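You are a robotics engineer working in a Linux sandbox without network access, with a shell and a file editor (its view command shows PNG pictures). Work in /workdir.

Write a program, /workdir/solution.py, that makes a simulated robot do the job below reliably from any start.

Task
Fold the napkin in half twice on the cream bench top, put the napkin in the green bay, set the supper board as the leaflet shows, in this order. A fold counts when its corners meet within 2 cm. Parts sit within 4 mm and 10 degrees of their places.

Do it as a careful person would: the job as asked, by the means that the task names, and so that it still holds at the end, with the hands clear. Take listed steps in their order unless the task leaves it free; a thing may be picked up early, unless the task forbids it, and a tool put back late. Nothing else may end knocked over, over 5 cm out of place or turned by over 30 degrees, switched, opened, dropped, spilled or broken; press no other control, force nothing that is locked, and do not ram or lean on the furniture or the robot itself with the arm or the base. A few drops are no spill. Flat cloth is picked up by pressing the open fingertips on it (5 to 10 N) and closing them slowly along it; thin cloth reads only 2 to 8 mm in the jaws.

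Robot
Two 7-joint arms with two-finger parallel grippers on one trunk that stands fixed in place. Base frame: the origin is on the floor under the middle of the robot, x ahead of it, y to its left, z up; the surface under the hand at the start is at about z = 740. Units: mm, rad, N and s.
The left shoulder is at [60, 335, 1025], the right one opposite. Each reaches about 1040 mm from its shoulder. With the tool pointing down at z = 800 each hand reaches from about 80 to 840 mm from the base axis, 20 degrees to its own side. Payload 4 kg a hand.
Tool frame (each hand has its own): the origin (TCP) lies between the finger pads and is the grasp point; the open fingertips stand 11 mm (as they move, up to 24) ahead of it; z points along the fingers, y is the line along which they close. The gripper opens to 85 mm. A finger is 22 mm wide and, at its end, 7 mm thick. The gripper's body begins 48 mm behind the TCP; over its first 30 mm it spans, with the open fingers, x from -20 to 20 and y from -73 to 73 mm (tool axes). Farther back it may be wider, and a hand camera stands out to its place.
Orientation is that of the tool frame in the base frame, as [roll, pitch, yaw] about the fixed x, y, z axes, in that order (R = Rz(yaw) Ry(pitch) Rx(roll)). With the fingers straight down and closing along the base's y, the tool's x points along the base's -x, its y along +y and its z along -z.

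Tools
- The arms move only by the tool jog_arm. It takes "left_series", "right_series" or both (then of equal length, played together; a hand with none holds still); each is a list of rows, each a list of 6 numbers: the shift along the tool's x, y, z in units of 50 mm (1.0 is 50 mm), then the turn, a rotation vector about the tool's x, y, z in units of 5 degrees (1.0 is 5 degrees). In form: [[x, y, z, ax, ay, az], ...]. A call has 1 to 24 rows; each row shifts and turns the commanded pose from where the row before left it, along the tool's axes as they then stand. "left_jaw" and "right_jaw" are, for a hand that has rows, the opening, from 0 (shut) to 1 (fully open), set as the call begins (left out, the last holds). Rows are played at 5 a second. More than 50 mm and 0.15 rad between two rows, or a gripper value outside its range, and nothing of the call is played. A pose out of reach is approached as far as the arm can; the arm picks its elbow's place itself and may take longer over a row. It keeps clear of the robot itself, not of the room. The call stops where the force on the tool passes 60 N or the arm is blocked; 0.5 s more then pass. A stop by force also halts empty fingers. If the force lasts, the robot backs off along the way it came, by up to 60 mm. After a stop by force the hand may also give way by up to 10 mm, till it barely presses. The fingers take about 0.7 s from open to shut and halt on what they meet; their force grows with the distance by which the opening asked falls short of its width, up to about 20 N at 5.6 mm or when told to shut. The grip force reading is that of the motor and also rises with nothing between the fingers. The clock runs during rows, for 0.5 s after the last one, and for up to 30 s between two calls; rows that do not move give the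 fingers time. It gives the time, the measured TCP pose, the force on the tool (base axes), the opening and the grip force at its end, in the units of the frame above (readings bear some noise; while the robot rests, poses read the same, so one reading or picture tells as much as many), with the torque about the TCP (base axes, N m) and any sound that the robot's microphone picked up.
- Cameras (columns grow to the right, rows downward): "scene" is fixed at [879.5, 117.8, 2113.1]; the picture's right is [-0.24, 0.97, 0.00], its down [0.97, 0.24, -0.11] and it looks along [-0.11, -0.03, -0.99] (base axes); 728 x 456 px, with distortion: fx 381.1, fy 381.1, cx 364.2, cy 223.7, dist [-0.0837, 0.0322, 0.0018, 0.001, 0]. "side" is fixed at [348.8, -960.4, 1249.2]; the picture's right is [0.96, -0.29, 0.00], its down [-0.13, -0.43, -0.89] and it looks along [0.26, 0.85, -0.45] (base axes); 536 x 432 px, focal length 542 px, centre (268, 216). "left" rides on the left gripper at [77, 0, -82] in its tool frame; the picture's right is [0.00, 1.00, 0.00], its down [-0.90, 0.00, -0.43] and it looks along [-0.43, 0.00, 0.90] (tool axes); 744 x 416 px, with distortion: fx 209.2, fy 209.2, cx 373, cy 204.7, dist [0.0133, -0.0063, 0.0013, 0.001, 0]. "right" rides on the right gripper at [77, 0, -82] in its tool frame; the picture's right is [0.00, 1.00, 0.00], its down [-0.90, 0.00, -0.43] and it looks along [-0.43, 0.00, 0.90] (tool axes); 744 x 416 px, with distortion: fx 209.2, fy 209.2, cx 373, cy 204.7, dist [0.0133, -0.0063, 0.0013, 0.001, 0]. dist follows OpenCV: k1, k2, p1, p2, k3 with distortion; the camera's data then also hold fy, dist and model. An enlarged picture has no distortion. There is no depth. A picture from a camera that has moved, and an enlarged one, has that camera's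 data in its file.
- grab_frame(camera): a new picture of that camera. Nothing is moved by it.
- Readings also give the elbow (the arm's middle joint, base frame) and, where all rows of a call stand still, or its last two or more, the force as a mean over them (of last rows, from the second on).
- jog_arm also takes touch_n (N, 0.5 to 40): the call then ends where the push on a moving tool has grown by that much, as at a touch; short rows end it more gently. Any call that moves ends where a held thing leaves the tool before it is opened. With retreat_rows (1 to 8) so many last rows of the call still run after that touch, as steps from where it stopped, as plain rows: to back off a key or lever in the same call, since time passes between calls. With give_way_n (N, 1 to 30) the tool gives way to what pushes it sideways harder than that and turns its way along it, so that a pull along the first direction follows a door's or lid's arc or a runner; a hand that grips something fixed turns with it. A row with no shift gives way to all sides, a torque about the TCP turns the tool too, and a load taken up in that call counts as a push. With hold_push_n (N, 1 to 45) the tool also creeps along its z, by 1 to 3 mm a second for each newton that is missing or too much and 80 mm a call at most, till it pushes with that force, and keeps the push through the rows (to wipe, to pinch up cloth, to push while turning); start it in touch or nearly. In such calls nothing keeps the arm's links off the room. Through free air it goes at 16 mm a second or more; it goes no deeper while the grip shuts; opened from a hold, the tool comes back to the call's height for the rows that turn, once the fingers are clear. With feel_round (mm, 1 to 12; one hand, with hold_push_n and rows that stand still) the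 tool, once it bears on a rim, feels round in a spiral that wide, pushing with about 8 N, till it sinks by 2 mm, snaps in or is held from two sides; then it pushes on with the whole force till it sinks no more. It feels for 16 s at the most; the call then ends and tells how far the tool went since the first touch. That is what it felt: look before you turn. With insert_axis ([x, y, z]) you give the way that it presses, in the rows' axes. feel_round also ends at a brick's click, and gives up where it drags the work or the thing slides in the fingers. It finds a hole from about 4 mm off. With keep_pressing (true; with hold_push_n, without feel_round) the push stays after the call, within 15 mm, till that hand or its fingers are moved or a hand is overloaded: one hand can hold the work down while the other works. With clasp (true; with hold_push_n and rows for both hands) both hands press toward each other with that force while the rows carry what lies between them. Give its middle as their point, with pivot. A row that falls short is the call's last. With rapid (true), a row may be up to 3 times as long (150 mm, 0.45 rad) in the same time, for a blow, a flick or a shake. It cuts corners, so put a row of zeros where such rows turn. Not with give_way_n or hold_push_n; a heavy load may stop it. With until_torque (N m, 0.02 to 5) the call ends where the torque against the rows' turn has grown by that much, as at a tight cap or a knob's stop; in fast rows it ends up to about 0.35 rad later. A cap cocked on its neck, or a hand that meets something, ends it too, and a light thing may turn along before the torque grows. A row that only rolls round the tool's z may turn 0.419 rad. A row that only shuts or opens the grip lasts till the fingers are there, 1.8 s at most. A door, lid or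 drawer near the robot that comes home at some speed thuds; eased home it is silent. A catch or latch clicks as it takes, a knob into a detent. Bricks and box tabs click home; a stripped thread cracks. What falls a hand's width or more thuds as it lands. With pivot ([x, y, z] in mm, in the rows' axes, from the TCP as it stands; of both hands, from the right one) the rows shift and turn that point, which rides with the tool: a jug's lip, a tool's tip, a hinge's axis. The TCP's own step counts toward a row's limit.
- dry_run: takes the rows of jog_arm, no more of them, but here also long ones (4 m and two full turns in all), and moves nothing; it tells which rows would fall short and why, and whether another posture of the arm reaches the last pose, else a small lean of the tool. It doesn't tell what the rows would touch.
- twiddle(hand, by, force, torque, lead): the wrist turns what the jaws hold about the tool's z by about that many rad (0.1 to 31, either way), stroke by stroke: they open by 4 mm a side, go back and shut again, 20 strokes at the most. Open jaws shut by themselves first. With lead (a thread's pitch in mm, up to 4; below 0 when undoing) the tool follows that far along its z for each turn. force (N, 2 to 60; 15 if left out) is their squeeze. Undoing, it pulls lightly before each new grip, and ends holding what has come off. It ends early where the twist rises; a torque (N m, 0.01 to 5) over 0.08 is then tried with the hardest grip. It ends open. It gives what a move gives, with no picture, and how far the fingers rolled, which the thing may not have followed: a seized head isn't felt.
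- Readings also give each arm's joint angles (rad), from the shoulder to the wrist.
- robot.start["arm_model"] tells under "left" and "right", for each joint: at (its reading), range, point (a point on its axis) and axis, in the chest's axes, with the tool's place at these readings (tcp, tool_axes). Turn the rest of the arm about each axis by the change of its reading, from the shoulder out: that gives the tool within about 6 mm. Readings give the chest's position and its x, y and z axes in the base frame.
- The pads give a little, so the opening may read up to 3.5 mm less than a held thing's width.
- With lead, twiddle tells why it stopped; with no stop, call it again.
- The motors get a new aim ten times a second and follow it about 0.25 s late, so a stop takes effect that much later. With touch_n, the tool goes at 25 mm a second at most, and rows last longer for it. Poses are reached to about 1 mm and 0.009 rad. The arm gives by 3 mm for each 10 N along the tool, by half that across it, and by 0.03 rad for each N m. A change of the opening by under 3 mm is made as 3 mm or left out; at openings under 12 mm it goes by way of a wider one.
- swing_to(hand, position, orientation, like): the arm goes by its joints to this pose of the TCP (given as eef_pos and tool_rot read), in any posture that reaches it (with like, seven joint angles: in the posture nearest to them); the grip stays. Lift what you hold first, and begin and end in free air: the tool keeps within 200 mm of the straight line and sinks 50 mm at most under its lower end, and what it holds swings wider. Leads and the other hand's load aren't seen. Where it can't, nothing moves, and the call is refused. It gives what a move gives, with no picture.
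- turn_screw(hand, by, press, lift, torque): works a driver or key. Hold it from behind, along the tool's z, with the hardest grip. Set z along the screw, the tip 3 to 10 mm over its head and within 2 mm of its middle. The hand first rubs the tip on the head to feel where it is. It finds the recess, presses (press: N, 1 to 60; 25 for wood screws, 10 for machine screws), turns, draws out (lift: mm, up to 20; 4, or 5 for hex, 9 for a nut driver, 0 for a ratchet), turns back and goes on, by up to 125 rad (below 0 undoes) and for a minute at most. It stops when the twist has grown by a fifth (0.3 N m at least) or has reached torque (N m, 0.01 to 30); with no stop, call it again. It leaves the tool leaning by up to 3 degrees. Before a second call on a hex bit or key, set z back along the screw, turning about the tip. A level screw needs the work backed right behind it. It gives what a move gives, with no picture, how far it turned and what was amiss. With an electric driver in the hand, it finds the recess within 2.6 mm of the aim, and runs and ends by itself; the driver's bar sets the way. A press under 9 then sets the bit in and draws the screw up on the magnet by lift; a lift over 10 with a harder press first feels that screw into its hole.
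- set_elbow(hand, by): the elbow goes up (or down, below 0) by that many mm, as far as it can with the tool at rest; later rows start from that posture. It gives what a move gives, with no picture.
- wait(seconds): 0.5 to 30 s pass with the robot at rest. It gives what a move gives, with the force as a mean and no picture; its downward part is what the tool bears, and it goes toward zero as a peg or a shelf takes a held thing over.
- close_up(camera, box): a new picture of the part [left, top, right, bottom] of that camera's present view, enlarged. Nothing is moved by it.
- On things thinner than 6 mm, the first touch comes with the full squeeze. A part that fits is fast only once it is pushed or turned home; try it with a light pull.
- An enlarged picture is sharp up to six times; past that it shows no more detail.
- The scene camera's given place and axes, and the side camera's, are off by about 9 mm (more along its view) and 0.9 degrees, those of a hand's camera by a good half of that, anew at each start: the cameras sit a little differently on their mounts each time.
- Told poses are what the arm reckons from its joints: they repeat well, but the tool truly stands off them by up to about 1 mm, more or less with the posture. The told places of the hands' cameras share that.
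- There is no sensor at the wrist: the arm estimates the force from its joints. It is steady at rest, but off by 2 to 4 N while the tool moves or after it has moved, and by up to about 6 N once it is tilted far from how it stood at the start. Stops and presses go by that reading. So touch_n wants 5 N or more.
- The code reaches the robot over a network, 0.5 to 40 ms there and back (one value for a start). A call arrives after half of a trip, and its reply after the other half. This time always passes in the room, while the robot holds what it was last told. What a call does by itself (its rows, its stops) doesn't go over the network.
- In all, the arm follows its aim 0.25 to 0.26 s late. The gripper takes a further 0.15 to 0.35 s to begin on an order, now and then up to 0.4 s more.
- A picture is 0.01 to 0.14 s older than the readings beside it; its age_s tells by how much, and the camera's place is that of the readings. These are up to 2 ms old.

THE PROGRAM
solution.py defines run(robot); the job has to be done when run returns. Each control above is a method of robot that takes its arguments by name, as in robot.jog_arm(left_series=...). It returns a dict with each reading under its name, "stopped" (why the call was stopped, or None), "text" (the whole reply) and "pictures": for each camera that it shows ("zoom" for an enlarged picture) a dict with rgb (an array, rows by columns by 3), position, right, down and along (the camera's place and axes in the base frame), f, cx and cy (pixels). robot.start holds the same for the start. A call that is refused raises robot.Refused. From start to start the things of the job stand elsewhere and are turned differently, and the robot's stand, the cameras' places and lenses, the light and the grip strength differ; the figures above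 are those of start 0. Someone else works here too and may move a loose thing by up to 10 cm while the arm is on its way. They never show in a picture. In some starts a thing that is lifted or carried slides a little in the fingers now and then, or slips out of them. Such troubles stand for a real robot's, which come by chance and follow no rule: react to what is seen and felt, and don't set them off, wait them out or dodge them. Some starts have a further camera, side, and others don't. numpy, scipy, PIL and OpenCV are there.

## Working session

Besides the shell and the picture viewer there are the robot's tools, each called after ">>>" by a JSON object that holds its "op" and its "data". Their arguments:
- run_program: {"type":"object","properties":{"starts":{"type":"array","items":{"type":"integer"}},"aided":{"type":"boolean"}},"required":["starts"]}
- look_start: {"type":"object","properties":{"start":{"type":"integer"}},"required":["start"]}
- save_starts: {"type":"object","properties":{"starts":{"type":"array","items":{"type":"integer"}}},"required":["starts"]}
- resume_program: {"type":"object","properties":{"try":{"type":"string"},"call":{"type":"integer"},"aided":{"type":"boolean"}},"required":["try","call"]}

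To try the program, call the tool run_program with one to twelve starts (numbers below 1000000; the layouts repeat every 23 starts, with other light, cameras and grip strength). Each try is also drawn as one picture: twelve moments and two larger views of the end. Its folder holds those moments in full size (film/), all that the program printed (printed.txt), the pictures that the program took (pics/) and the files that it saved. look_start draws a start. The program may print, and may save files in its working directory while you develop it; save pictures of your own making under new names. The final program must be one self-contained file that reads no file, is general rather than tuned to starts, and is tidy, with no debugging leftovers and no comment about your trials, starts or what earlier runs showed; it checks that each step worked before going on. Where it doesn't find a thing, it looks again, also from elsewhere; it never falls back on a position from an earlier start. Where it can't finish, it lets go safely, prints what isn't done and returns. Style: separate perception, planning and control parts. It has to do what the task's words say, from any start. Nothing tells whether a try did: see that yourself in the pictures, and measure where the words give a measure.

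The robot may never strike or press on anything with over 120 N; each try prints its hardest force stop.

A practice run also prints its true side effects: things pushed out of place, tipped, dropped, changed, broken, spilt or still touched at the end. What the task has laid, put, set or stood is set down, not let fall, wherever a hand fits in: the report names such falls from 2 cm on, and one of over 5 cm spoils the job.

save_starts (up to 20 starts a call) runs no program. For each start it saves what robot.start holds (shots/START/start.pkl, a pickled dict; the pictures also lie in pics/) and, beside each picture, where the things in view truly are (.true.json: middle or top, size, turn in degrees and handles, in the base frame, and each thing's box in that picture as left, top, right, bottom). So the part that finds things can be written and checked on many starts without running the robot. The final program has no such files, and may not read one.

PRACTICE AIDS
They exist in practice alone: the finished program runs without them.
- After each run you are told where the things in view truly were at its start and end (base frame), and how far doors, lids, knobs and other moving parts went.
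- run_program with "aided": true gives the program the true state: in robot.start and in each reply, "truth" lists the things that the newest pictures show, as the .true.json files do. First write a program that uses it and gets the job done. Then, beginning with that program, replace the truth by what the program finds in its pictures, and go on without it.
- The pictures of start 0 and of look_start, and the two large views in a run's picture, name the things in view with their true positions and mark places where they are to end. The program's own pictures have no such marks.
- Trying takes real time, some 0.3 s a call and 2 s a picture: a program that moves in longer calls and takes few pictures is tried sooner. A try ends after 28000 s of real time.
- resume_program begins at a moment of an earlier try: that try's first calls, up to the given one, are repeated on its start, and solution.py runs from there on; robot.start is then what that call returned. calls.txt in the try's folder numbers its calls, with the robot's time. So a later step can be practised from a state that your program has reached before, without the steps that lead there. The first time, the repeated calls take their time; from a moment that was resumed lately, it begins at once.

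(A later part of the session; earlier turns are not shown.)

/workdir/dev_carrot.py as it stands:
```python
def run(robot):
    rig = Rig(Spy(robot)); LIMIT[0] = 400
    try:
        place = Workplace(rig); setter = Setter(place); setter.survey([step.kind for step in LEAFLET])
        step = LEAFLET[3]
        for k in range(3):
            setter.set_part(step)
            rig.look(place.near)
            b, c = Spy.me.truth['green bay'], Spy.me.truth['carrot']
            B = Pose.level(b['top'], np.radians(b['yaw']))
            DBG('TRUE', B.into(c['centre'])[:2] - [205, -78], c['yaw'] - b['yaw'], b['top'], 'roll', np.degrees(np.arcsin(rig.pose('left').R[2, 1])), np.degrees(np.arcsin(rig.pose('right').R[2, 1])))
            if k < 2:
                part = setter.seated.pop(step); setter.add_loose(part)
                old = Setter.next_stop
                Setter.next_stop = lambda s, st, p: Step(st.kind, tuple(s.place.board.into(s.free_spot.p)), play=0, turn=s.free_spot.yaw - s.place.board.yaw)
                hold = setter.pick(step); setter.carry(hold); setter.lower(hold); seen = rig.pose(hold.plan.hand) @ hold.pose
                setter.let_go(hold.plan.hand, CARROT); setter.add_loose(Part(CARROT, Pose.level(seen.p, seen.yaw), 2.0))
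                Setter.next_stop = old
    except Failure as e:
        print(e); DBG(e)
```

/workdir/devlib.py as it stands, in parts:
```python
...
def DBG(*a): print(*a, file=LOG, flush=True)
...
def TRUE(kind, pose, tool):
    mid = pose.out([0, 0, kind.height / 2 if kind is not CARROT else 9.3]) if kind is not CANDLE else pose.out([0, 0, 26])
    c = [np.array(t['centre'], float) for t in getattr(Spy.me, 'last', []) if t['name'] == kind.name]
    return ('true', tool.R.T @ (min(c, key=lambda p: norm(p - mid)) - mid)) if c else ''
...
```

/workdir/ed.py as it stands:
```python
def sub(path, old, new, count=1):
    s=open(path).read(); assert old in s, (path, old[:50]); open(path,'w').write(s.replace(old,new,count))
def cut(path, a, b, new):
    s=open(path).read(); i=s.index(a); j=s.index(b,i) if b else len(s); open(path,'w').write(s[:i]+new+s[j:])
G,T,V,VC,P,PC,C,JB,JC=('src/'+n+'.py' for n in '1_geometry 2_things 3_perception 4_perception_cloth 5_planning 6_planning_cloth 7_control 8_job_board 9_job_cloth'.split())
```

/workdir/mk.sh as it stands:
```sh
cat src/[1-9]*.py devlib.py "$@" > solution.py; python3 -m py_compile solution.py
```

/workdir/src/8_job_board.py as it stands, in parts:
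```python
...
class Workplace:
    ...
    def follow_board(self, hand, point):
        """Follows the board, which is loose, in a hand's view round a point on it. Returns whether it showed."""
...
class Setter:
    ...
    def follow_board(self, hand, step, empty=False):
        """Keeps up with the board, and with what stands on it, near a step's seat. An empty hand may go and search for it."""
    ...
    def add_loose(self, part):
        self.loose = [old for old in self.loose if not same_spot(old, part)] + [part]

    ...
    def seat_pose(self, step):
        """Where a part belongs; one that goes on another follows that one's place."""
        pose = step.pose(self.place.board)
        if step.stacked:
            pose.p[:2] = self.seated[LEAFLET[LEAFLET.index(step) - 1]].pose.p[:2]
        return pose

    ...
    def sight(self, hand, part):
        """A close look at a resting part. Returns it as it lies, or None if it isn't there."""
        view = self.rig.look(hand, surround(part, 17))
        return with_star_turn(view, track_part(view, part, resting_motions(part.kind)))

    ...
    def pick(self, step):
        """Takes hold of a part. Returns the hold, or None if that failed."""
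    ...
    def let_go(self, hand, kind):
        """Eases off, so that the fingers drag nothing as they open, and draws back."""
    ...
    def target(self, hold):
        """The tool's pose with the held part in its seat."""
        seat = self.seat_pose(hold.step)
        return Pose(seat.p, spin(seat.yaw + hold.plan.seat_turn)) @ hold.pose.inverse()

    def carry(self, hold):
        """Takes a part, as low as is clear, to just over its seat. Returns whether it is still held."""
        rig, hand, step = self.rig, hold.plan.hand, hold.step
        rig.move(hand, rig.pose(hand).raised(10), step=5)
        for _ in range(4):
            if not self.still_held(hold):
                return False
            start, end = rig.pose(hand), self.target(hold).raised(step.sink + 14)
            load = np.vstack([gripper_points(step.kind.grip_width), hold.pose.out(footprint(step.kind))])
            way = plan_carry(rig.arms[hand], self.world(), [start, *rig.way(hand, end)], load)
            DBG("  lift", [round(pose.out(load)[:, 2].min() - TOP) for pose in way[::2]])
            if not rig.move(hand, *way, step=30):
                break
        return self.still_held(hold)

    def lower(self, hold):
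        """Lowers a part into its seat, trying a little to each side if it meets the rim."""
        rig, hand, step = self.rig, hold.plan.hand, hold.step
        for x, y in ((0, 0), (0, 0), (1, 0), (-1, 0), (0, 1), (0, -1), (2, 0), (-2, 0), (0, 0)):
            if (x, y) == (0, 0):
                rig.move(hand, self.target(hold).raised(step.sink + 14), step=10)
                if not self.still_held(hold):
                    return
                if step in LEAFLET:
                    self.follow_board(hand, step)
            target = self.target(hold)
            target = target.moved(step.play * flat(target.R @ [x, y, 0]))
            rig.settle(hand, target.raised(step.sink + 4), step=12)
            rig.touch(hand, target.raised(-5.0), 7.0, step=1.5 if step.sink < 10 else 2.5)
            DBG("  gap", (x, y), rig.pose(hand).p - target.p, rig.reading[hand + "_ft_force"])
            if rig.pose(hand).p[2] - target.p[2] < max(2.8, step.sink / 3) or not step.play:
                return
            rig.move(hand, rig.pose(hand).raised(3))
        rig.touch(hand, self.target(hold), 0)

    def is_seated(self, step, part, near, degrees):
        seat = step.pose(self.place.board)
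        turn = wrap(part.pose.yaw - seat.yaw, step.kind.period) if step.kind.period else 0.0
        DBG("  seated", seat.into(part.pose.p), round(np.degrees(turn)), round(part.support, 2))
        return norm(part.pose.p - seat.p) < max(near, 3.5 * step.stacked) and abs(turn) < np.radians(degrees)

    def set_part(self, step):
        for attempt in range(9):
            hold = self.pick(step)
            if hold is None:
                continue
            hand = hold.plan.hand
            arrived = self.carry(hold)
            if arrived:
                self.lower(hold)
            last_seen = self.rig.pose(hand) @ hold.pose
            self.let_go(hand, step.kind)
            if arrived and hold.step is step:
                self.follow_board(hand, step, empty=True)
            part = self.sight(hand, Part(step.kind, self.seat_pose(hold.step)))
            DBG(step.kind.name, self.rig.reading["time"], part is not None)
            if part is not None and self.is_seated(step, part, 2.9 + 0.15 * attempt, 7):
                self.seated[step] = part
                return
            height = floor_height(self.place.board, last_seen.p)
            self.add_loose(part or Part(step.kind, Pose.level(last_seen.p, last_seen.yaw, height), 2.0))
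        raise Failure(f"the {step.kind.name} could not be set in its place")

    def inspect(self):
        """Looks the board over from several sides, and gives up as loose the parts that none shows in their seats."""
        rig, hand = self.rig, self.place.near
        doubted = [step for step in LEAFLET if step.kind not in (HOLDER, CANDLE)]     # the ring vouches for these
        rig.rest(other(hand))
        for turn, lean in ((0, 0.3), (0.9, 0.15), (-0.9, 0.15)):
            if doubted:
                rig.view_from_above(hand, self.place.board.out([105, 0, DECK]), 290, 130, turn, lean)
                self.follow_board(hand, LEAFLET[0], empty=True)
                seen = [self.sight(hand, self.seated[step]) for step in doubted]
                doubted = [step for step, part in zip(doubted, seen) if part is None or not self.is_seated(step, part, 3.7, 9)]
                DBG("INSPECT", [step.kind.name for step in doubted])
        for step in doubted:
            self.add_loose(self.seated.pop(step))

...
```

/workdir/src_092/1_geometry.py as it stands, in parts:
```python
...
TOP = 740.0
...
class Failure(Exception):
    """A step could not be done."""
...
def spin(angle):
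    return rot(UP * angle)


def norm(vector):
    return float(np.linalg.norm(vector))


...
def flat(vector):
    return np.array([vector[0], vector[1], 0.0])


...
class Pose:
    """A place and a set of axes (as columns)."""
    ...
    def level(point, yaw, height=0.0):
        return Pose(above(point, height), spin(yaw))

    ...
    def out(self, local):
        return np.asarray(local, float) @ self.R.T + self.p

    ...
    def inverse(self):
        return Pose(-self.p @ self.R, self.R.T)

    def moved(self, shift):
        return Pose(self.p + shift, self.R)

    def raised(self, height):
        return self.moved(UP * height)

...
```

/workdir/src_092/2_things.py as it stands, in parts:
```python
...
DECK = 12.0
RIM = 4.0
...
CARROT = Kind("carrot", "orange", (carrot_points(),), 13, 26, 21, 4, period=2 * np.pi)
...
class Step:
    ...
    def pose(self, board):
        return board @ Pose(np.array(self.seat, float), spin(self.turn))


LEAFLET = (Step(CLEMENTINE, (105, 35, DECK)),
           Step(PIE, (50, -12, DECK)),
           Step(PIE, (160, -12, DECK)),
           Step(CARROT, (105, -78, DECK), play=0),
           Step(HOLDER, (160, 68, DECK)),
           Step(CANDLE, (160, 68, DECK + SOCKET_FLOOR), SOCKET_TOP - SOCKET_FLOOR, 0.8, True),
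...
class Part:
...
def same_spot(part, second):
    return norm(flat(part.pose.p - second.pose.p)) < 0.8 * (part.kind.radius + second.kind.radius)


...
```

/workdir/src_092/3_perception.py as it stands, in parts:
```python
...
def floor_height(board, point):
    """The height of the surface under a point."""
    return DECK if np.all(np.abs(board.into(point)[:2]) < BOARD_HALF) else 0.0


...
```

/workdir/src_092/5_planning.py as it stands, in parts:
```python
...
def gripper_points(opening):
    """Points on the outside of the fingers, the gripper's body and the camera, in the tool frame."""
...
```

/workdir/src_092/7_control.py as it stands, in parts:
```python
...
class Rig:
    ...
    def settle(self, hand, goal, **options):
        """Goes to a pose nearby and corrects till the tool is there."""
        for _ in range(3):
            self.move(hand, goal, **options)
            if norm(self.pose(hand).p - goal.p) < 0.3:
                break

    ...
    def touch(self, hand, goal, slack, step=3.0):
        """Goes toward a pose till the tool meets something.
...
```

```bash
cd /workdir && cat > p3.py <<'EOF'
from ed import *
sub(JB, '''        """The tool's pose with the held part in its seat."""
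        seat = self.seat_pose(hold.step)
        return Pose(seat.p, spin(seat.yaw + hold.plan.seat_turn)) @ hold.pose.inverse()
''', '''        """The tool's pose with the held part in its seat; a little short of it if the part will roll off a lower finger."""
        seat = self.seat_pose(hold.step)
        tool = Pose(seat.p, spin(seat.yaw + hold.plan.seat_turn)) @ hold.pose.inverse()
        across = tool.R[:, 1]
        return tool.moved(-6.0 * (hold.step.kind is CARROT) * across[2] * flat(across))
''')
cut(JB, '    def set_part(self, step):', '    def inspect(self):', '''    def put(self, hold, step):
        """Carries a held part to where it goes next and sets it down. Returns it as it then lies, if it is there."""
        hand = hold.plan.hand
        arrived = self.carry(hold)
        if arrived:
            self.lower(hold)
        last_seen = self.rig.pose(hand) @ hold.pose
        self.let_go(hand, step.kind)
        if arrived and hold.step is step:
            self.follow_board(hand, step, empty=True)
        part = self.sight(hand, Part(step.kind, self.seat_pose(hold.step)))
        DBG(step.kind.name, self.rig.reading["time"], part is not None)
        height = floor_height(self.place.board, last_seen.p)
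        self.add_loose(part or Part(step.kind, Pose.level(last_seen.p, last_seen.yaw, height), 2.0))
        return part

    def set_part(self, step):
        part = None
        for attempt in range(9):
            hold = self.pick(step)
            if hold is not None:
                part = self.put(hold, step)
            if part is not None and self.is_seated(step, part, 2.9 + 0.15 * attempt, 7):
                self.loose = [old for old in self.loose if not same_spot(old, part)]
                self.seated[step] = part
                return
        raise Failure(f"the {step.kind.name} could not be set in its place")

''')
EOF
cat ed.py; python3 p3.py && grep -n "def inspect" -B3 -A3 src/8*.py && python3 - <<'EOF'
s=open('/workdir/dev_carrot.py').read()
s=s.replace("hold = setter.pick(step); setter.carry(hold);","hold = setter.pick(step) or setter.pick(step)\n                if not hold: break\n                setter.carry(hold);").replace("range(3)","range(4)").replace("k < 2","k < 3")
open('/workdir/dev_carrot.py','w').write(s)
EOF
sh mk.sh dev_carrot.py
```

```text
def sub(path, old, new, count=1):
    s=open(path).read(); assert old in s, (path, old[:50]); open(path,'w').write(s.replace(old,new,count))
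def cut(path, a, b, new):
    s=open(path).read(); i=s.index(a); j=s.index(b,i) if b else len(s); open(path,'w').write(s[:i]+new+s[j:])
G,T,V,VC,P,PC,C,JB,JC=('src/'+n+'.py' for n in '1_geometry 2_things 3_perception 4_perception_cloth 5_planning 6_planning_cloth 7_control 8_job_board 9_job_cloth'.split())
348-                return
349-        raise Failure(f"the {step.kind.name} could not be set in its place")
350-
351:    def inspect(self):
352-        """Looks the board over from several sides, and gives up as loose the parts that none shows in their seats."""
353-        rig, hand = self.rig, self.place.near
354-        doubted = [step for step in LEAFLET if step.kind not in (HOLDER, CANDLE)]     # the ring vouches for these
```

>>> {"op": "run_program", "data": {"starts": [84,56,33,1], "aided": true}}

```text
start 84: the program ran to its end; ended at 131 s after 108 calls; force stops 0; side effects: none; picture: runs/095_start84/film.png
truly, at the start (base frame, mm): napkin middle [678.0, 380.0, 755.0], its own corners [[689.0, 426.0, 741.0], [766.0, 390.0, 741.0], [739.0, 265.0, 741.0], [550.0, 437.0, 741.0]], 35% lying open; cream bench top top [840.0, 130.0, 740.0], turned -90.0 degrees; green bay top [739.0, -119.0, 752.0], turned 85.0 degrees; milk bottle middle [865.0, -383.0, 786.0], turned -39.0 degrees; candle holder middle [581.0, 87.0, 757.0], turned -80.0 degrees; clementine middle [540.0, -89.0, 760.0], turned -168.0 degrees; mince pie middle [696.0, -371.0, 751.0], turned 137.0 degrees; mince pie middle [575.0, -176.0, 751.0], turned -79.0 degrees; candle middle [511.0, -29.0, 766.0], turned -147.0 degrees; candle ring middle [562.0, 232.0, 744.0], turned -71.0 degrees; carrot middle [727.0, -264.0, 749.0], turned 0.0 degrees; candle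 rest middle [555.0, -290.0, 748.0], turned -90.0 degrees; supper board middle [748.0, -19.0, 753.0], turned 85.0 degrees
truly, at the end (base frame, mm): napkin middle [678.0, 380.0, 755.0], its own corners [[689.0, 426.0, 741.0], [766.0, 390.0, 741.0], [739.0, 265.0, 741.0], [550.0, 437.0, 741.0]], 35% lying open; cream bench top top [840.0, 130.0, 740.0], turned -90.0 degrees; green bay top [739.0, -119.0, 752.0], turned 85.0 degrees; milk bottle middle [865.0, -383.0, 786.0], turned -39.0 degrees; candle holder middle [581.0, 87.0, 757.0], turned -80.0 degrees; clementine middle [540.0, -89.0, 760.0], turned -168.0 degrees; mince pie middle [696.0, -371.0, 751.0], turned 137.0 degrees; mince pie middle [575.0, -176.0, 751.0], turned -79.0 degrees; candle middle [511.0, -29.0, 766.0], turned -147.0 degrees; candle ring middle [562.0, 232.0, 744.0], turned -71.0 degrees; carrot middle [836.0, 80.0, 762.0], turned 86.0 degrees; supper board middle [748.0, -19.0, 753.0], turned 85.0 degrees; leaflet middle [991.0, -79.0, 873.0], turned -89.0 degrees

start 56: the program ran to its end; ended at 377 s after 362 calls; force stops 0; side effects: none; picture: runs/095_start56/film.png
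truly, at the start (base frame, mm): napkin middle [674.0, 239.0, 755.0], its own corners [[711.0, 274.0, 741.0], [757.0, 208.0, 752.0], [683.0, 139.0, 741.0], [564.0, 319.0, 741.0]], 35% lying open; cream bench top top [840.0, 30.0, 740.0], turned -90.0 degrees; green bay top [762.0, -252.0, 752.0], turned 93.0 degrees; milk bottle middle [644.0, -483.0, 786.0], turned -134.0 degrees; candle holder middle [562.0, -15.0, 757.0], turned -120.0 degrees; clementine middle [575.0, -113.0, 760.0], turned -84.0 degrees; mince pie middle [586.0, -213.0, 751.0], turned -72.0 degrees; mince pie middle [574.0, -307.0, 751.0], turned -66.0 degrees; candle middle [839.0, -455.0, 766.0], turned 6.0 degrees; candle ring middle [534.0, 66.0, 744.0], turned 114.0 degrees; carrot middle [667.0, -416.0, 749.0], turned -1.0 degrees; candle rest middle [555.0, -390.0, 748.0], turned -90.0 degrees; supper board middle [756.0, -152.0, 753.0], turned 93.0 degrees
truly, at the end (base frame, mm): napkin middle [674.0, 239.0, 755.0], its own corners [[711.0, 274.0, 741.0], [757.0, 208.0, 752.0], [683.0, 139.0, 741.0], [564.0, 319.0, 741.0]], 35% lying open; cream bench top top [840.0, 30.0, 740.0], turned -90.0 degrees; green bay top [755.0, -252.0, 752.0], turned 95.0 degrees; milk bottle middle [644.0, -483.0, 786.0], turned -134.0 degrees; candle holder middle [562.0, -15.0, 757.0], turned -120.0 degrees; clementine middle [575.0, -113.0, 760.0], turned -84.0 degrees; mince pie middle [586.0, -213.0, 751.0], turned -72.0 degrees; mince pie middle [574.0, -307.0, 751.0], turned -66.0 degrees; candle middle [839.0, -455.0, 766.0], turned 6.0 degrees; candle ring middle [534.0, 66.0, 744.0], turned 114.0 degrees; carrot middle [813.0, -41.0, 762.0], turned 95.0 degrees; supper board middle [746.0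, -153.0, 753.0], turned 95.0 degrees; leaflet middle [1036.0, -187.0, 873.0], turned -92.0 degrees; candle rest middle [555.0, -390.0, 748.0], turned -90.0 degrees

start 33: the program ran to its end; ended at 400 s after 390 calls; force stops 0; side effects: none; picture: runs/095_start33/film.png
truly, at the start (base frame, mm): napkin middle [674.0, 239.0, 755.0], its own corners [[711.0, 274.0, 741.0], [757.0, 208.0, 752.0], [683.0, 139.0, 741.0], [564.0, 319.0, 741.0]], 35% lying open; cream bench top top [840.0, 30.0, 740.0], turned -90.0 degrees; green bay top [762.0, -252.0, 752.0], turned 93.0 degrees; milk bottle middle [644.0, -483.0, 786.0], turned -134.0 degrees; candle holder middle [562.0, -15.0, 757.0], turned -120.0 degrees; clementine middle [575.0, -113.0, 760.0], turned -84.0 degrees; mince pie middle [586.0, -213.0, 751.0], turned -72.0 degrees; mince pie middle [574.0, -307.0, 751.0], turned -66.0 degrees; candle middle [839.0, -455.0, 766.0], turned 6.0 degrees; candle ring middle [534.0, 66.0, 744.0], turned 114.0 degrees; carrot middle [667.0, -416.0, 749.0], turned -1.0 degrees; candle rest middle [555.0, -390.0, 748.0], turned -90.0 degrees
truly, at the end (base frame, mm): napkin middle [674.0, 239.0, 755.0], its own corners [[711.0, 274.0, 741.0], [757.0, 208.0, 752.0], [683.0, 139.0, 741.0], [564.0, 319.0, 741.0]], 35% lying open; cream bench top top [840.0, 30.0, 740.0], turned -90.0 degrees; green bay top [756.0, -252.0, 752.0], turned 95.0 degrees; milk bottle middle [644.0, -483.0, 786.0], turned -134.0 degrees; candle holder middle [562.0, -15.0, 757.0], turned -120.0 degrees; clementine middle [575.0, -113.0, 760.0], turned -84.0 degrees; mince pie middle [586.0, -213.0, 751.0], turned -72.0 degrees; mince pie middle [574.0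, -307.0, 751.0], turned -66.0 degrees; candle middle [839.0, -455.0, 766.0], turned 6.0 degrees; candle ring middle [534.0, 66.0, 744.0], turned 114.0 degrees; carrot middle [817.0, -41.0, 762.0], turned 95.0 degrees; supper board middle [747.0, -153.0, 753.0], turned 95.0 degrees; leaflet middle [1036.0, -187.0, 873.0], turned -92.0 degrees; candle rest middle [555.0, -390.0, 748.0], turned -90.0 degrees
the dev time limit

start 1: the program ran to its end; ended at 339 s after 358 calls; force stops 0; side effects: none; picture: runs/095_start1/film.png
truly, at the start (base frame, mm): napkin middle [280.0, 704.0, 754.0], its own corners [[283.0, 758.0, 741.0], [367.0, 730.0, 750.0], [384.0, 621.0, 742.0], [143.0, 700.0, 741.0]], 36% lying open; cream bench top top [573.0, 615.0, 740.0], turned -45.0 degrees; green bay top [545.0, 488.0, 752.0], turned -45.0 degrees; milk bottle middle [797.0, 117.0, 786.0], turned 117.0 degrees; candle holder middle [438.0, 373.0, 757.0], turned 46.0 degrees; clementine middle [485.0, 300.0, 760.0], turned -23.0 degrees; mince pie middle [543.0, 239.0, 751.0], turned -53.0 degrees; mince pie middle [587.0, 159.0, 751.0], turned 54.0 degrees; candle middle [658.0, 185.0, 766.0], turned 51.0 degrees; candle ring middle [358.0, 395.0, 744.0], turned 169.0 degrees; carrot middle [764.0, 202.0, 749.0], turned 40.0 degrees; supper board middle [615.0, 417.0, 753.0], turned -45.0 degrees; candle rest middle [668.0, 117.0, 748.0], turned -45.0 degrees
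truly, at the end (base frame, mm): napkin middle [280.0, 704.0, 754.0], its own corners [[283.0, 758.0, 741.0], [367.0, 730.0, 750.0], [384.0, 621.0, 742.0], [143.0, 700.0, 741.0]], 36% lying open; cream bench top top [573.0, 615.0, 740.0], turned -45.0 degrees; green bay top [546.0, 489.0, 752.0], turned -45.0 degrees; milk bottle middle [797.0, 117.0, 786.0], turned 117.0 degrees; candle holder middle [438.0, 373.0, 757.0], turned 46.0 degrees; clementine middle [485.0, 300.0, 760.0], turned -23.0 degrees; mince pie middle [543.0, 239.0, 751.0], turned -53.0 degrees; mince pie middle [587.0, 159.0, 751.0], turned 54.0 degrees; candle middle [658.0, 185.0, 766.0], turned 51.0 degrees; candle ring middle [358.0, 395.0, 744.0], turned 169.0 degrees; carrot middle [638.0, 290.0, 762.0], turned -45.0 degrees; supper board middle [617.0, 419.0, 753.0], turned -45.0 degrees; candle rest middle [668.0, 117.0, 748.0], turned -45.0 degrees; leaflet middle [821.0, 586.0, 873.0], turned -53.0 degrees
```

```bash
cd /workdir && for s in 84 56 33 1; do echo "== $s"; grep -E 'TRUE|seated|gap|refit|pick failed' runs/095_start$s/log.txt | grep -v -E 'seated \[-?[0-9]{3}' | cut -c1-90 | sed 's/array//g; s/  */ /g; s/(3, 2) [0-9]* //; s/(0, 0) //; s/ roll.*//' | tr '\n' ';' | sed 's/TRUE/\nTRUE/g' | cut -c1-420; echo; done; ls runs/095_start56/pics | grep zoom.png | cut -c1-3 | sed -n 8,30p | tr '\n' ' '; sed -n '75,100p' runs/095_start56/calls.txt | cut -c1-150
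```

```text
== 84
 refit [1. 0.8 0. ]; gap [0.2 0.4 1.4] [0.2, 0.5, 2.8]; refit [0.2 0.1 0. ]; seated [ 0.9 -0.9 0. ] 1 0.77;
TRUE [ 1.7 -1.3] 1.0 [739.0, -119.0, 752.0]; pick failed [-0.2 -0.1 0. ] 32.9 [-0.1 0.5 6.7]; pick failed [-0.1 -0. 0. ] 32.9 [-0.2 -0.6 6.9];

== 56
 refit [ 0.2 -0.5 0. ]; gap [ 1. 0.3 -0.4] [3.3, -2.9, 0.4]; refit [0.8 0.2 0. ]; refit (12, 6, 3, 2) 288 [-2.3 0.1 0. ]; seated [ 0. -3.2 0. ] 0 0.88; gap [ 0.1 -0.1 0. ] [-1.2, -2.0, 0.8]; refit [-0. 0.2 0. ]; gap [ 1.9 -0.1 -0.3] [2.6, -1.5, 4.9]; refit [-0.5 0.2 0. ]; refit (12, 6, 3, 2) 303 [-3.7 -0.1 0. ]; seated [ 0. -0.4 0. ] 0 0.85;
TRUE [1.2 1.4] 0.0 [758.0, -252.0, 752.0]; gap [ 0.3 0.5 -0.1] [0.0, -0.5, 0.6]; refit [ 0.3 -0.1 0. ]; gap [ 1.1 -0. 1.4] [-0.1, -0.2, 3.7]; refit [-0.4 0.2 0. ]; seated [-1. -2.5 0. ] 2 0.87;
TRUE [ 0. -0.5] 2.0 [758.0, -252.0, 752.0]; gap [-0.4 -0.2 0.3] [-2.7, -0.1, 1.0]; refit [ 0.2 -0.2 0. ]; gap [ 0.9 -0.5 -0.1] [2.3, -1.7, 1.8]; refit [-0.5 0. 0. ]; refit (12, 6, 3, 2) 306 [-3.7 -0.4 0. ]; seated [-0.6 -0.7 0. ] 0 0.87;
TRUE [-1.1 -1.1] 0.0 [755.0, -252.0, 752.0]; gap [ 0.1 -0.5 0.3] [-1.5, -1.0, 1.5]; refit [-0. -0.1 0. ]; gap [-0.4 0.4 1.5] [0.4, -1.4, 1.5]; refit [ 0. -0. 0.]; seated [0.4 2.2 0. ] 0 0.97;
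TRUE [0.1 1.8] 0.0 [755.0, -252.0, 752.0];

== 33
 refit [ 0.4 -0.7 0. ]; gap [ 1.6 -0.7 -0.2] [0.9, -1.4, 2.1]; refit [-0.9 0.3 0. ]; refit (12, 6, 3, 2) 274 [-3.8 -0.2 0. ]; seated [-0.2 -4.7 0. ] 1 0.92; gap [ 0.5 -0.9 0.2] [-0.5, 0.8, 2.9]; refit [ 0.1 -0.1 0. ]; gap [ 1.3 -1. -0.2] [2.1, -1.6, 1.4]; refit [-0.1 0.3 0. ]; refit (12, 6, 3, 2) 295 [-3. -0.3 0. ]; seated [-1.2 -1.3 0. ] -1 0.88;
TRUE [-0.9 0.6] -1.0 [757.0, -252.0, 752.0]; pick failed [-0.1 -0.1 0. ] 33.7 [0.8 0.3 3.9]; gap [-0.6 -1. 0.5] [-0.8, 0.8, 1.7]; refit [0.5 0.4 0. ]; gap [ 1.8 -0.3 -0.2] [2.3, -1.6, 2.2]; refit [-0.1 0.2 0. ]; refit (12, 6, 3, 2) 282 [-3.1 -0.4 0. ]; seated [ 0. -3.6 0. ] 1 0.9; gap [ 0.5 -0.1 0.3] [-1.2, 0.3, 2.9]; refit [0.1 0.1 0. ]; gap [-0.1 0.1 2.2] [0.3, -0.4, 2.9]; refit [-0.4 -0.3 0. ]; seated [-0.1 -1.1 0
TRUE [-0.1 -1.2] 1.0 [756.0, -252.0, 752.0]; pick failed [0.3 0.2 0. ] 33.3 [-0.3 0.1 4.1]; gap [ 0.6 -0.1 0.7] [-0.1, 0.2, 1.1]; refit [0.6 0.1 0. ]; gap [0.5 0.3 2.1] [-0.5, -0.8, 3.9];

== 1
 refit [-0.1 -0.4 0. ]; gap [-0.5 -0.9 0. ] [-0.6, -3.4, 1.8]; refit [0. 0.2 0. ]; seated [ 0.8 -1.9 0. ] 1 0.92;
TRUE [ 0.8 -1.9] 1.0 [545.0, 488.0, 752.0]; gap [ 0.3 0. -3.6] [2.8, -1.3, 3.2]; refit [-0.2 -0.1 0. ]; gap [-0.3 -0.6 -0.5] [1.4, -1.3, 1.9]; refit [1.5 1.2 0. ]; seated [ 0.5 -3.2 0. ] 0 0.77; gap [ 0. 0.1 -0.1] [-0.3, -0.4, 3.7]; refit [-0.1 0.2 0. ]; gap [0.1 0.5 2.6] [-0.9, -1.8, 2.8]; refit [ 0.5 -0.2 0. ]; seated [-0.4 -0.5 0. ] 0 0.9;
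TRUE [0.1 0.2] 0.0 [546.0, 489.0, 752.0]; gap [ 0.1 -0. 0.3] [0.5, -2.1, 1.9]; refit [-0.4 0.1 0. ]; gap [-0.7 -0.7 -0.1] [0.2, 0.3, 4.4]; refit [0.5 0.4 0. ]; seated [-0.1 -0.2 0. ] 0 0.93;
TRUE [0.8 0.9] 0.0 [546.0, 489.0, 752.0]; gap [ 0.1 -0.2 0.2] [1.5, -0.6, 3.5]; refit [-0.3 -0.1 0. ]; gap [0.4 0.3 2.6] [1.7, -2.8, 3.8]; refit [0.3 0. 0. ]; seated [-0.1 0.6 0. ] 0 0.93;
TRUE [0.8 2.3] 0.0 [546.0, 489.0, 752.0];

036 039 043 046 050 051 055 060 063 068 071 072 088 089 092 093 098 103 106 111 114 129 132 75 105.9 s jog_arm
76 105.9 s close_up
77 106.0 s close_up
78 106.8 s jog_arm
79 107.7 s jog_arm
80 108.5 s jog_arm
81 108.5 s close_up
82 110.8 s jog_arm
83 112.7 s jog_arm
84 113.7 s jog_arm
85 113.7 s close_up
86 114.6 s jog_arm
87 115.4 s jog_arm
88 115.4 s close_up
89 121.0 s jog_arm
90 122.3 s jog_arm
91 123.1 s jog_arm
92 123.1 s close_up
93 123.8 s jog_arm
94 124.5 s jog_arm
95 124.6 s close_up
96 125.3 s jog_arm
97 126.0 s jog_arm
98 126.8 s jog_arm
99 129.0 s jog_arm
100 129.7 s jog_arm
```

```bash
cd /workdir && cat > p4.py <<'EOF'
from ed import *
sub(JB, '''            rig.settle(hand, target.raised(step.sink + 4), step=12)
            rig.touch(hand, target.raised(-5.0), 7.0, step=1.5 if step.sink < 10 else 2.5)
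''', '''            tips = target.out(gripper_points(step.kind.grip_width))[:, 2].min() - TOP
            depth = min(5.0, tips - 0.6 - (DECK + RIM) * (step in LEAFLET))     # the fingers stay over the rims
            rig.settle(hand, target.raised(step.sink + 4), step=12)
            rig.touch(hand, target.raised(-depth), depth + 2, step=1.5 if step.sink < 10 else 2.5)
''')
sub(JB, '''"  gap", (x, y), rig.pose''', '''"  gap", (x, y), round(depth, 1), rig.pose''')
EOF
python3 p4.py; sh mk.sh dev_carrot.py
```

```text
(no output)
```

>>> {"op": "run_program", "data": {"starts": [56,33,1], "aided": true}}

```text
start 56: the program ran to its end; ended at 297 s after 289 calls; force stops 0; side effects: none; picture: runs/096_start56/film.png
truly, at the start (base frame, mm): napkin middle [674.0, 239.0, 755.0], its own corners [[711.0, 274.0, 741.0], [757.0, 208.0, 752.0], [683.0, 139.0, 741.0], [564.0, 319.0, 741.0]], 35% lying open; cream bench top top [840.0, 30.0, 740.0], turned -90.0 degrees; green bay top [762.0, -252.0, 752.0], turned 93.0 degrees; milk bottle middle [644.0, -483.0, 786.0], turned -134.0 degrees; candle holder middle [562.0, -15.0, 757.0], turned -120.0 degrees; clementine middle [575.0, -113.0, 760.0], turned -84.0 degrees; mince pie middle [586.0, -213.0, 751.0], turned -72.0 degrees; mince pie middle [574.0, -307.0, 751.0], turned -66.0 degrees; candle middle [839.0, -455.0, 766.0], turned 6.0 degrees; candle ring middle [534.0, 66.0, 744.0], turned 114.0 degrees; carrot middle [667.0, -416.0, 749.0], turned -1.0 degrees; candle rest middle [555.0, -390.0, 748.0], turned -90.0 degrees; supper board middle [756.0, -152.0, 753.0], turned 93.0 degrees
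truly, at the end (base frame, mm): napkin middle [674.0, 239.0, 755.0], its own corners [[711.0, 274.0, 741.0], [757.0, 208.0, 752.0], [683.0, 139.0, 741.0], [564.0, 319.0, 741.0]], 35% lying open; cream bench top top [840.0, 30.0, 740.0], turned -90.0 degrees; green bay top [767.0, -250.0, 752.0], turned 92.0 degrees; milk bottle middle [644.0, -483.0, 786.0], turned -134.0 degrees; candle holder middle [562.0, -15.0, 757.0], turned -120.0 degrees; clementine middle [575.0, -113.0, 760.0], turned -84.0 degrees; mince pie middle [586.0, -213.0, 751.0], turned -72.0 degrees; mince pie middle [574.0, -307.0, 751.0], turned -66.0 degrees; candle middle [839.0, -455.0, 766.0], turned 6.0 degrees; candle ring middle [534.0, 66.0, 744.0], turned 114.0 degrees; carrot middle [836.0, -41.0, 762.0], turned 92.0 degrees; supper board middle [764.0, -150.0, 753.0], turned 92.0 degrees; leaflet middle [1036.0, -187.0, 873.0], turned -92.0 degrees

start 33: the program ran to its end; ended at 391 s after 388 calls; force stops 0; side effects: none; picture: runs/096_start33/film.png
truly, at the start (base frame, mm): napkin middle [674.0, 239.0, 755.0], its own corners [[711.0, 274.0, 741.0], [757.0, 208.0, 752.0], [683.0, 139.0, 741.0], [564.0, 319.0, 741.0]], 35% lying open; cream bench top top [840.0, 30.0, 740.0], turned -90.0 degrees; green bay top [762.0, -252.0, 752.0], turned 93.0 degrees; milk bottle middle [644.0, -483.0, 786.0], turned -134.0 degrees; candle holder middle [562.0, -15.0, 757.0], turned -120.0 degrees; clementine middle [575.0, -113.0, 760.0], turned -84.0 degrees; mince pie middle [586.0, -213.0, 751.0], turned -72.0 degrees; mince pie middle [574.0, -307.0, 751.0], turned -66.0 degrees; candle middle [839.0, -455.0, 766.0], turned 6.0 degrees; candle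 ring middle [534.0, 66.0, 744.0], turned 114.0 degrees; carrot middle [667.0, -416.0, 749.0], turned -1.0 degrees; candle rest middle [555.0, -390.0, 748.0], turned -90.0 degrees
truly, at the end (base frame, mm): napkin middle [674.0, 239.0, 755.0], its own corners [[711.0, 274.0, 741.0], [757.0, 208.0, 752.0], [683.0, 139.0, 741.0], [564.0, 319.0, 741.0]], 35% lying open; cream bench top top [840.0, 30.0, 740.0], turned -90.0 degrees; green bay top [763.0, -251.0, 752.0], turned 93.0 degrees; milk bottle middle [644.0, -483.0, 786.0], turned -134.0 degrees; candle holder middle [562.0, -15.0, 757.0], turned -120.0 degrees; clementine middle [575.0, -113.0, 760.0], turned -84.0 degrees; mince pie middle [586.0, -213.0, 751.0], turned -72.0 degrees; mince pie middle [574.0, -307.0, 751.0], turned -66.0 degrees; candle middle [839.0, -455.0, 766.0], turned 6.0 degrees; candle ring middle [534.0, 66.0, 744.0], turned 114.0 degrees; carrot middle [832.0, -44.0, 762.0], turned 93.0 degrees; supper board middle [758.0, -151.0, 753.0], turned 93.0 degrees; leaflet middle [1036.0, -187.0, 873.0], turned -92.0 degrees

start 1: the program ran to its end; ended at 327 s after 350 calls; force stops 0; side effects: none; picture: runs/096_start1/film.png
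truly, at the start (base frame, mm): napkin middle [280.0, 704.0, 754.0], its own corners [[283.0, 758.0, 741.0], [367.0, 730.0, 750.0], [384.0, 621.0, 742.0], [143.0, 700.0, 741.0]], 36% lying open; cream bench top top [573.0, 615.0, 740.0], turned -45.0 degrees; green bay top [545.0, 488.0, 752.0], turned -45.0 degrees; milk bottle middle [797.0, 117.0, 786.0], turned 117.0 degrees; candle holder middle [438.0, 373.0, 757.0], turned 46.0 degrees; clementine middle [485.0, 300.0, 760.0], turned -23.0 degrees; mince pie middle [543.0, 239.0, 751.0], turned -53.0 degrees; mince pie middle [587.0, 159.0, 751.0], turned 54.0 degrees; candle middle [658.0, 185.0, 766.0], turned 51.0 degrees; candle ring middle [358.0, 395.0, 744.0], turned 169.0 degrees; carrot middle [764.0, 202.0, 749.0], turned 40.0 degrees; supper board middle [615.0, 417.0, 753.0], turned -45.0 degrees; candle rest middle [668.0, 117.0, 748.0], turned -45.0 degrees
truly, at the end (base frame, mm): napkin middle [280.0, 704.0, 754.0], its own corners [[283.0, 758.0, 741.0], [367.0, 730.0, 750.0], [384.0, 621.0, 742.0], [143.0, 700.0, 741.0]], 36% lying open; cream bench top top [573.0, 615.0, 740.0], turned -45.0 degrees; green bay top [545.0, 488.0, 752.0], turned -45.0 degrees; milk bottle middle [797.0, 117.0, 786.0], turned 117.0 degrees; candle holder middle [438.0, 373.0, 757.0], turned 46.0 degrees; clementine middle [485.0, 300.0, 760.0], turned -23.0 degrees; mince pie middle [543.0, 239.0, 751.0], turned -53.0 degrees; mince pie middle [587.0, 159.0, 751.0], turned 54.0 degrees; candle middle [658.0, 185.0, 766.0], turned 51.0 degrees; candle ring middle [358.0, 395.0, 744.0], turned 169.0 degrees; carrot middle [635.0, 287.0, 762.0], turned -45.0 degrees; supper board middle [615.0, 417.0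, 753.0], turned -45.0 degrees; candle rest middle [668.0, 117.0, 748.0], turned -45.0 degrees; leaflet middle [821.0, 586.0, 873.0], turned -53.0 degrees
```

```bash
cd /workdir && cat > cl.sh <<'EOF'
for d in runs/$1_*; do echo "== $d"; grep -E 'TRUE|seated|gap|refit|pick failed' $d/log.txt | grep -v -E 'seated \[-?[0-9]{3}' | cut -c1-90 | sed 's/array//g; s/  */ /g; s/(3, 2) [0-9]* //; s/(0, 0) //; s/ roll.*//; s/\] \[[-0-9., ]*\]$/]/' | tr '\n' ';' | sed 's/TRUE/\nTRUE/g' | cut -c1-520; echo; done
EOF
sh cl.sh 096
```

```text
== runs/096_start1
 refit [-0. -0.3 0. ]; gap -2.9 [0.2 0.2 2.6]; refit [ 0.3 -0.3 0. ]; seated [ 0.7 -2. 0. ] 1 0.83;
TRUE [ 0.8 -1.9] 1.0 [545.0, 488.0, 752.0]; gap 3.9 [-0.2 -0.2 -0.8]; refit [-0.3 0.1 0. ]; gap -3.5 [ 0.7 -0. 3.7]; refit [ 0.2 -0. 0. ]; seated [ 0.3 -2.7 0. ] 0 0.87;
TRUE [ 0.1 -2.6] 1.0 [545.0, 488.0, 752.0]; gap 5.0 [ 2. -0.3 -2.4]; refit [-0.4 -0. 0. ]; gap -2.5 [ 0.4 -0.5 2.1]; refit [0.4 0.1 0. ]; seated [ 0.8 -2. 0. ] 1 0.98;
TRUE [ 0.8 -1.9] 1.0 [545.0, 488.0, 752.0]; gap 3.9 [0.4 0.5 0.2]; refit [-0.3 -0.1 0. ]; gap -2.9 [-0. -0.5 2.3]; refit [0.3 0.2 0. ]; gap 3.8 [ 0.3 0.3 -0.2]; refit [-0.3 -0.1 0. ]; gap -1.8 [ 0.4 -0.1 2.2]; refit [ 0.1 -0.2 0. ]; seated [ 0.5 -0.5 0. ] 0 0.82;
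TRUE [ 0.8 -0.5] 0.0 [545.0, 488.0, 752.0];

== runs/096_start33
 refit [ 0.6 -0.7 0. ]; gap -4.1 [ 0.7 -0.5 4.3]; refit [-0.1 0.2 0. ]; seated [-0.5 -4. 0. ] 1 0.92; gap 1.1 [-1. -0.4 -0.3]; refit [-0.1 -0.2 0. ]; gap -3.5 [-0.2 -0.7 2.8]; refit [-0.1 0.1 0. ]; seated [-0.8 1.2 0. ] 0 0.77;
TRUE [-0.7 2.2] 0.0 [762.0, -252.0, 752.0]; gap 4.0 [ 0.2 -0.1 0. ]; refit [2.5 0.7 0. ]; gap -21.7 [-4. -2.1 18.6]; refit [-0.8 -0.3 0. ]; gap 0.3 [-0.8 0.6 -0.3]; gap 1.5 [ 0.3 -0.5 -0.2]; refit [0.5 0.1 0. ]; gap -3.2 [0.3 0.8 2.4]; refit [-0.1 0.2 0. ]; seated [-1.5 -1.4 0. ] 0 0.83;
TRUE [-1.9 -1.7] 0.0 [763.0, -251.0, 752.0]; pick failed [ 0.2 -0.1 0. ] 33.3 [0.1 0.9 3.9]; pick failed [0.3 0.2 0. ] 33.7 [0.2 0.2 4.1];

== runs/096_start56
 refit [ 0.1 -0.4 0. ]; gap -3.8 [ 0.1 -0.3 3.8]; refit [0.1 0.2 0. ]; seated [-0.3 1.4 0. ] 0 0.75;
TRUE [0.4 3.1] 0.0 [762.0, -252.0, 752.0]; gap 1.8 [0.3 0.3 0.5]; refit [3.1 1.1 0. ]; refit (12, 6, 3, 2) 224 [3.8 1.1 0. ]; gap -3.8 [-0.1 0.8 3.9]; refit [0.3 0.2 0. ]; seated [-0.1 -2.8 0. ] 1 0.9;
TRUE [-1.1 -4.8] 1.0 [764.0, -250.0, 752.0]; gap 1.2 [ 0.5 -0.2 0.4]; refit [-0.2 -0.1 0. ]; gap -3.2 [-0.2 1. 2.1]; refit [-0.1 0.1 0. ]; seated [0.9 1.9 0. ] 0 0.75;
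TRUE [0.2 0.2] 0.0 [764.0, -250.0, 752.0]; gap 1.8 [0.6 0.1 0.1]; refit [3.2 0.7 0. ]; refit (12, 6, 3, 2) 241 [3.9 0.8 0. ]; gap -3.2 [-0.2 0.6 3.2]; refit [-0. 0.2 0. ]; seated [0.6 1.5 0. ] 0 0.73;
TRUE [1.5 1.7] 0.0 [767.0, -250.0, 752.0];
```

```bash
cd /workdir && grep -B7 -A3 -- '-21.7' runs/096_start33/log.txt | cut -c1-150; echo; grep -n -B8 -A3 'carrot.*False' runs/096_start1/log.txt | cut -c1-150; python3 - <<'EOF'
import re,glob,numpy as np
rows=[]
for f in sorted(glob.glob('/workdir/runs/09[0-6]_*/log.txt')):
    kind=None
    for l in open(f):
        m=re.match(r'  approach (.*?) (left|right)',l)
        if m: kind=m.group(1)
        m=re.match(r"  held ([\d.]+) \[(.*?)\] ([-\d.]+) ([\d.]+) ([\d.]+) \('true', array\(\[(.*?)\]",l)
        if m:
            sl=np.array(m.group(2).split(),float); tr=np.array(m.group(6).split(','),float)
            rows.append((f[14:26],kind,sl,float(m.group(3)),float(m.group(4)),float(m.group(5)),tr))
print(len(rows))
for r in rows:
    if r[1]=='carrot' and (np.linalg.norm(r[2])>4.5 or np.linalg.norm(r[6])>3.2 or r[5]<0.7*r[4]): print(r[0],r[2],r[3],r[4],r[5],'TAKEN' if r[5]<.7*r[4] else '',r[6])
print('others, true slide >4:')
for r in rows:
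    if r[1]!='carrot' and (np.linalg.norm(r[6])>4 or np.linalg.norm(r[2])>4): print(r[0],r[1],r[2],r[3],r[4],r[5],'TAKEN' if r[5]<.7*r[4] else '',r[6])
EOF
```

```text
  held 20.5 [ 0.3  1.  -6.4] 5.7 0.5 0.38 ('true', array([-2.1,  0.1, -1.6]))
  held 20.5 [  8.8  -1.  -20.4] 21.2 0.65 0.35 ('true', array([-2.3, -0.4, -1.7]))
  refit (3, 2) 218 [2.5 0.7 0. ]
   NOTE 201 {'right hand out of reach, approached as far as the arm can': 'row 3 (row 3: joint 4 at its end (1 is at the shoulder); short by 4.0 mm an
   NOTE 202 {'right hand out of reach, approached as far as the arm can': 'row 1 (row 1: joint 4 at its end (1 is at the shoulder); short by 7.0 mm an
   NOTE 203 {'right hand out of reach, approached as far as the arm can': 'row 1 (row 1: joint 4 at its end (1 is at the shoulder); short by 7.0 mm an
   NOTE 205 {'right hand out of reach, approached as far as the arm can': 'row 3 (row 3: joint 4 at its end (1 is at the shoulder); short by 3.0 mm an
  gap (0, 0) -21.7 [-4.  -2.1 18.6] [-0.6, 0.0, 0.3]
   NOTE 212 {'right hand out of reach, approached as far as the arm can': 'row 4 (row 4: joint 4 at its end (1 is at the shoulder); short by 10.0 mm a
  refit (3, 2) 264 [-0.8 -0.3  0. ]
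carrot 227.9 False

60-  hold 21.2 34.7 (array([ 0.2, -0.4, -0.1]), 0.82)
61-  held 21.2 [-0.3  0.   1.1] -1.2 0.83 0.83 ('true', array([ 1. ,  0.1, -0.7]))
62-  lift [23, 29, 29, 29, 29, 29, 29, 30]
63-  held 21.2 [ 0.8  1.  -2.5] 1.3 0.73 0.72 ('true', array([ 0.4,  0.3, -0.8]))
64-  held 21.2 [ 1.   1.3 -2.2] 1.3 0.75 0.75 ('true', array([0.4, 0.5, 0.2]))
65-  refit (3, 2) 225 [-0.3 -0.1  0. ]
66-  gap (0, 0) -2.9 [-0.  -0.5  2.3] [2.2, -3.0, -0.7]
67-  refit (3, 2) 314 [0.3 0.2 0. ]
68:carrot 266.8 False
69-  approach carrot left (array([-2.8, -2.4,  0. ]), 0.97)
70-  hold 21.2 34.8 (array([ 1.3, -0.9, -0.2]), 0.83)
71-  held 21.2 [-0.1 -0.1  0. ] 0.4 0.85 0.85 ('true', array([ 0. , -0.3, -0.2]))
865
093_start71/ [-3.1 -0.1  0.5] -1.6 0.78 0.65  [-3.9  0.4 -0.2]
093_start71/ [-3.4  0.1  0.3] -1.4 0.8 0.62  [-3.2  0.4  0.4]
093_start84/ [  5.3  -1.1 -13.7] 20.2 0.77 0.62  [-1.9 -0.9 -2. ]
094_start1/l [-2.5 -1.3  5.1] -5.7 0.9 0.72  [-0.6 -0.6 -0.1]
094_start1/l [-2.4 -1.   4.8] -5.6 0.9 0.73  [-0.3 -0.9 -0. ]
095_start1/l [-2.9 -0.8  4.3] -4.9 0.93 0.65 TAKEN [-0.6 -0.7 -0.4]
095_start1/l [ 0.2  0.5 -0.2] 0.3 0.93 0.93  [ 1.3  0.  -4.5]
095_start1/l [-2.6 -0.3  4.5] -5.1 0.93 0.75  [-0.4 -0.4 -0.3]
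095_start1/l [-2.4 -0.6  4. ] -4.8 0.97 0.8  [-0.4 -0.4 -0.6]
095_start1/l [-2.3 -0.7  4. ] -4.7 0.93 0.75  [-1.  -0.4  0.5]
095_start1/l [-2.2 -0.7  4. ] -4.8 0.93 0.73  [-0.9 -0.4  0.4]
095_start1/l [-2.7 -0.5  3.8] -5.0 0.8 0.63  [-1.6 -0.3 -0.3]
096_start1/l [-2.6 -0.5  3.8] -4.9 0.93 0.65 TAKEN [-0.6 -0.4 -0.7]
096_start1/l [ 0.3 -0.4  0. ] -0.3 0.92 0.93  [ 1.4  0.5 -4.1]
096_start1/l [-2.4 -0.9  4.2] -5.6 0.97 0.82  [-1.1 -0.9  0.2]
096_start1/l [-2.  -1.1  4.1] -5.0 0.97 0.88  [-0.9 -0.6  0.2]
096_start33/ [-2.7  0.2  0.5] -3.1 0.9 0.68  [-3.1 -0.1 -2. ]
096_start33/ [-3.2 -0.1  1.1] -3.3 0.93 0.63 TAKEN [-1.8  0.1 -2. ]
096_start33/ [ 0.  -0.2  0.3] -0.3 0.93 0.95  [ 1.1 -0.3 -3.3]
096_start33/ [ 0.3  1.  -6.4] 5.7 0.5 0.38  [-2.1  0.1 -1.6]
096_start33/ [  8.8  -1.  -20.4] 21.2 0.65 0.35 TAKEN [-2.3 -0.4 -1.7]
096_start33/ [0.3 0.4 0.7] -1.2 0.9 0.92  [ 1.1  0.3 -3. ]
096_start33/ [-0.7  0.1  1.6] -2.7 0.98 0.95  [ 1.7  0.8 -2.7]
others, true slide >4:
092_start56/ candle holder [ 2.9 -0.2 -4.9] 3.3 0.88 0.47 TAKEN [ 2.1 -0.3 -4.1]
092_start56/ candle holder [ 3.3 -0.3 -5.5] 3.6 0.87 0.53 TAKEN [-0.1 -1.1 -4. ]
092_start56/ candle holder [ 3.1 -0.3 -5.1] 3.3 0.88 0.47 TAKEN [ 0.8 -0.8 -3.3]
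092_start56/ candle holder [ 3.  -0.1 -5.5] 3.6 0.87 0.56 TAKEN [ 1.4 -1.1 -4.7]
092_start57/ clementine [-0.8  0.9  0.6] -0.0 0.77 0.75  [-3.5  2.2  0.8]
092_start66/ mince pie [-1.  -0.5  0.8] -3.9 0.6 0.33 TAKEN [-1.4  1.8  5.5]
092_start66/ mince pie [-0.3 -0.  -0.1] -0.8 0.61 0.6  [-1.2  2.7  4.8]
093_start82/ milk bottle [-0.3 -0.   5.5] 0.4 0.79 0.28 TAKEN [-0.8 -0.4  5.5]
```

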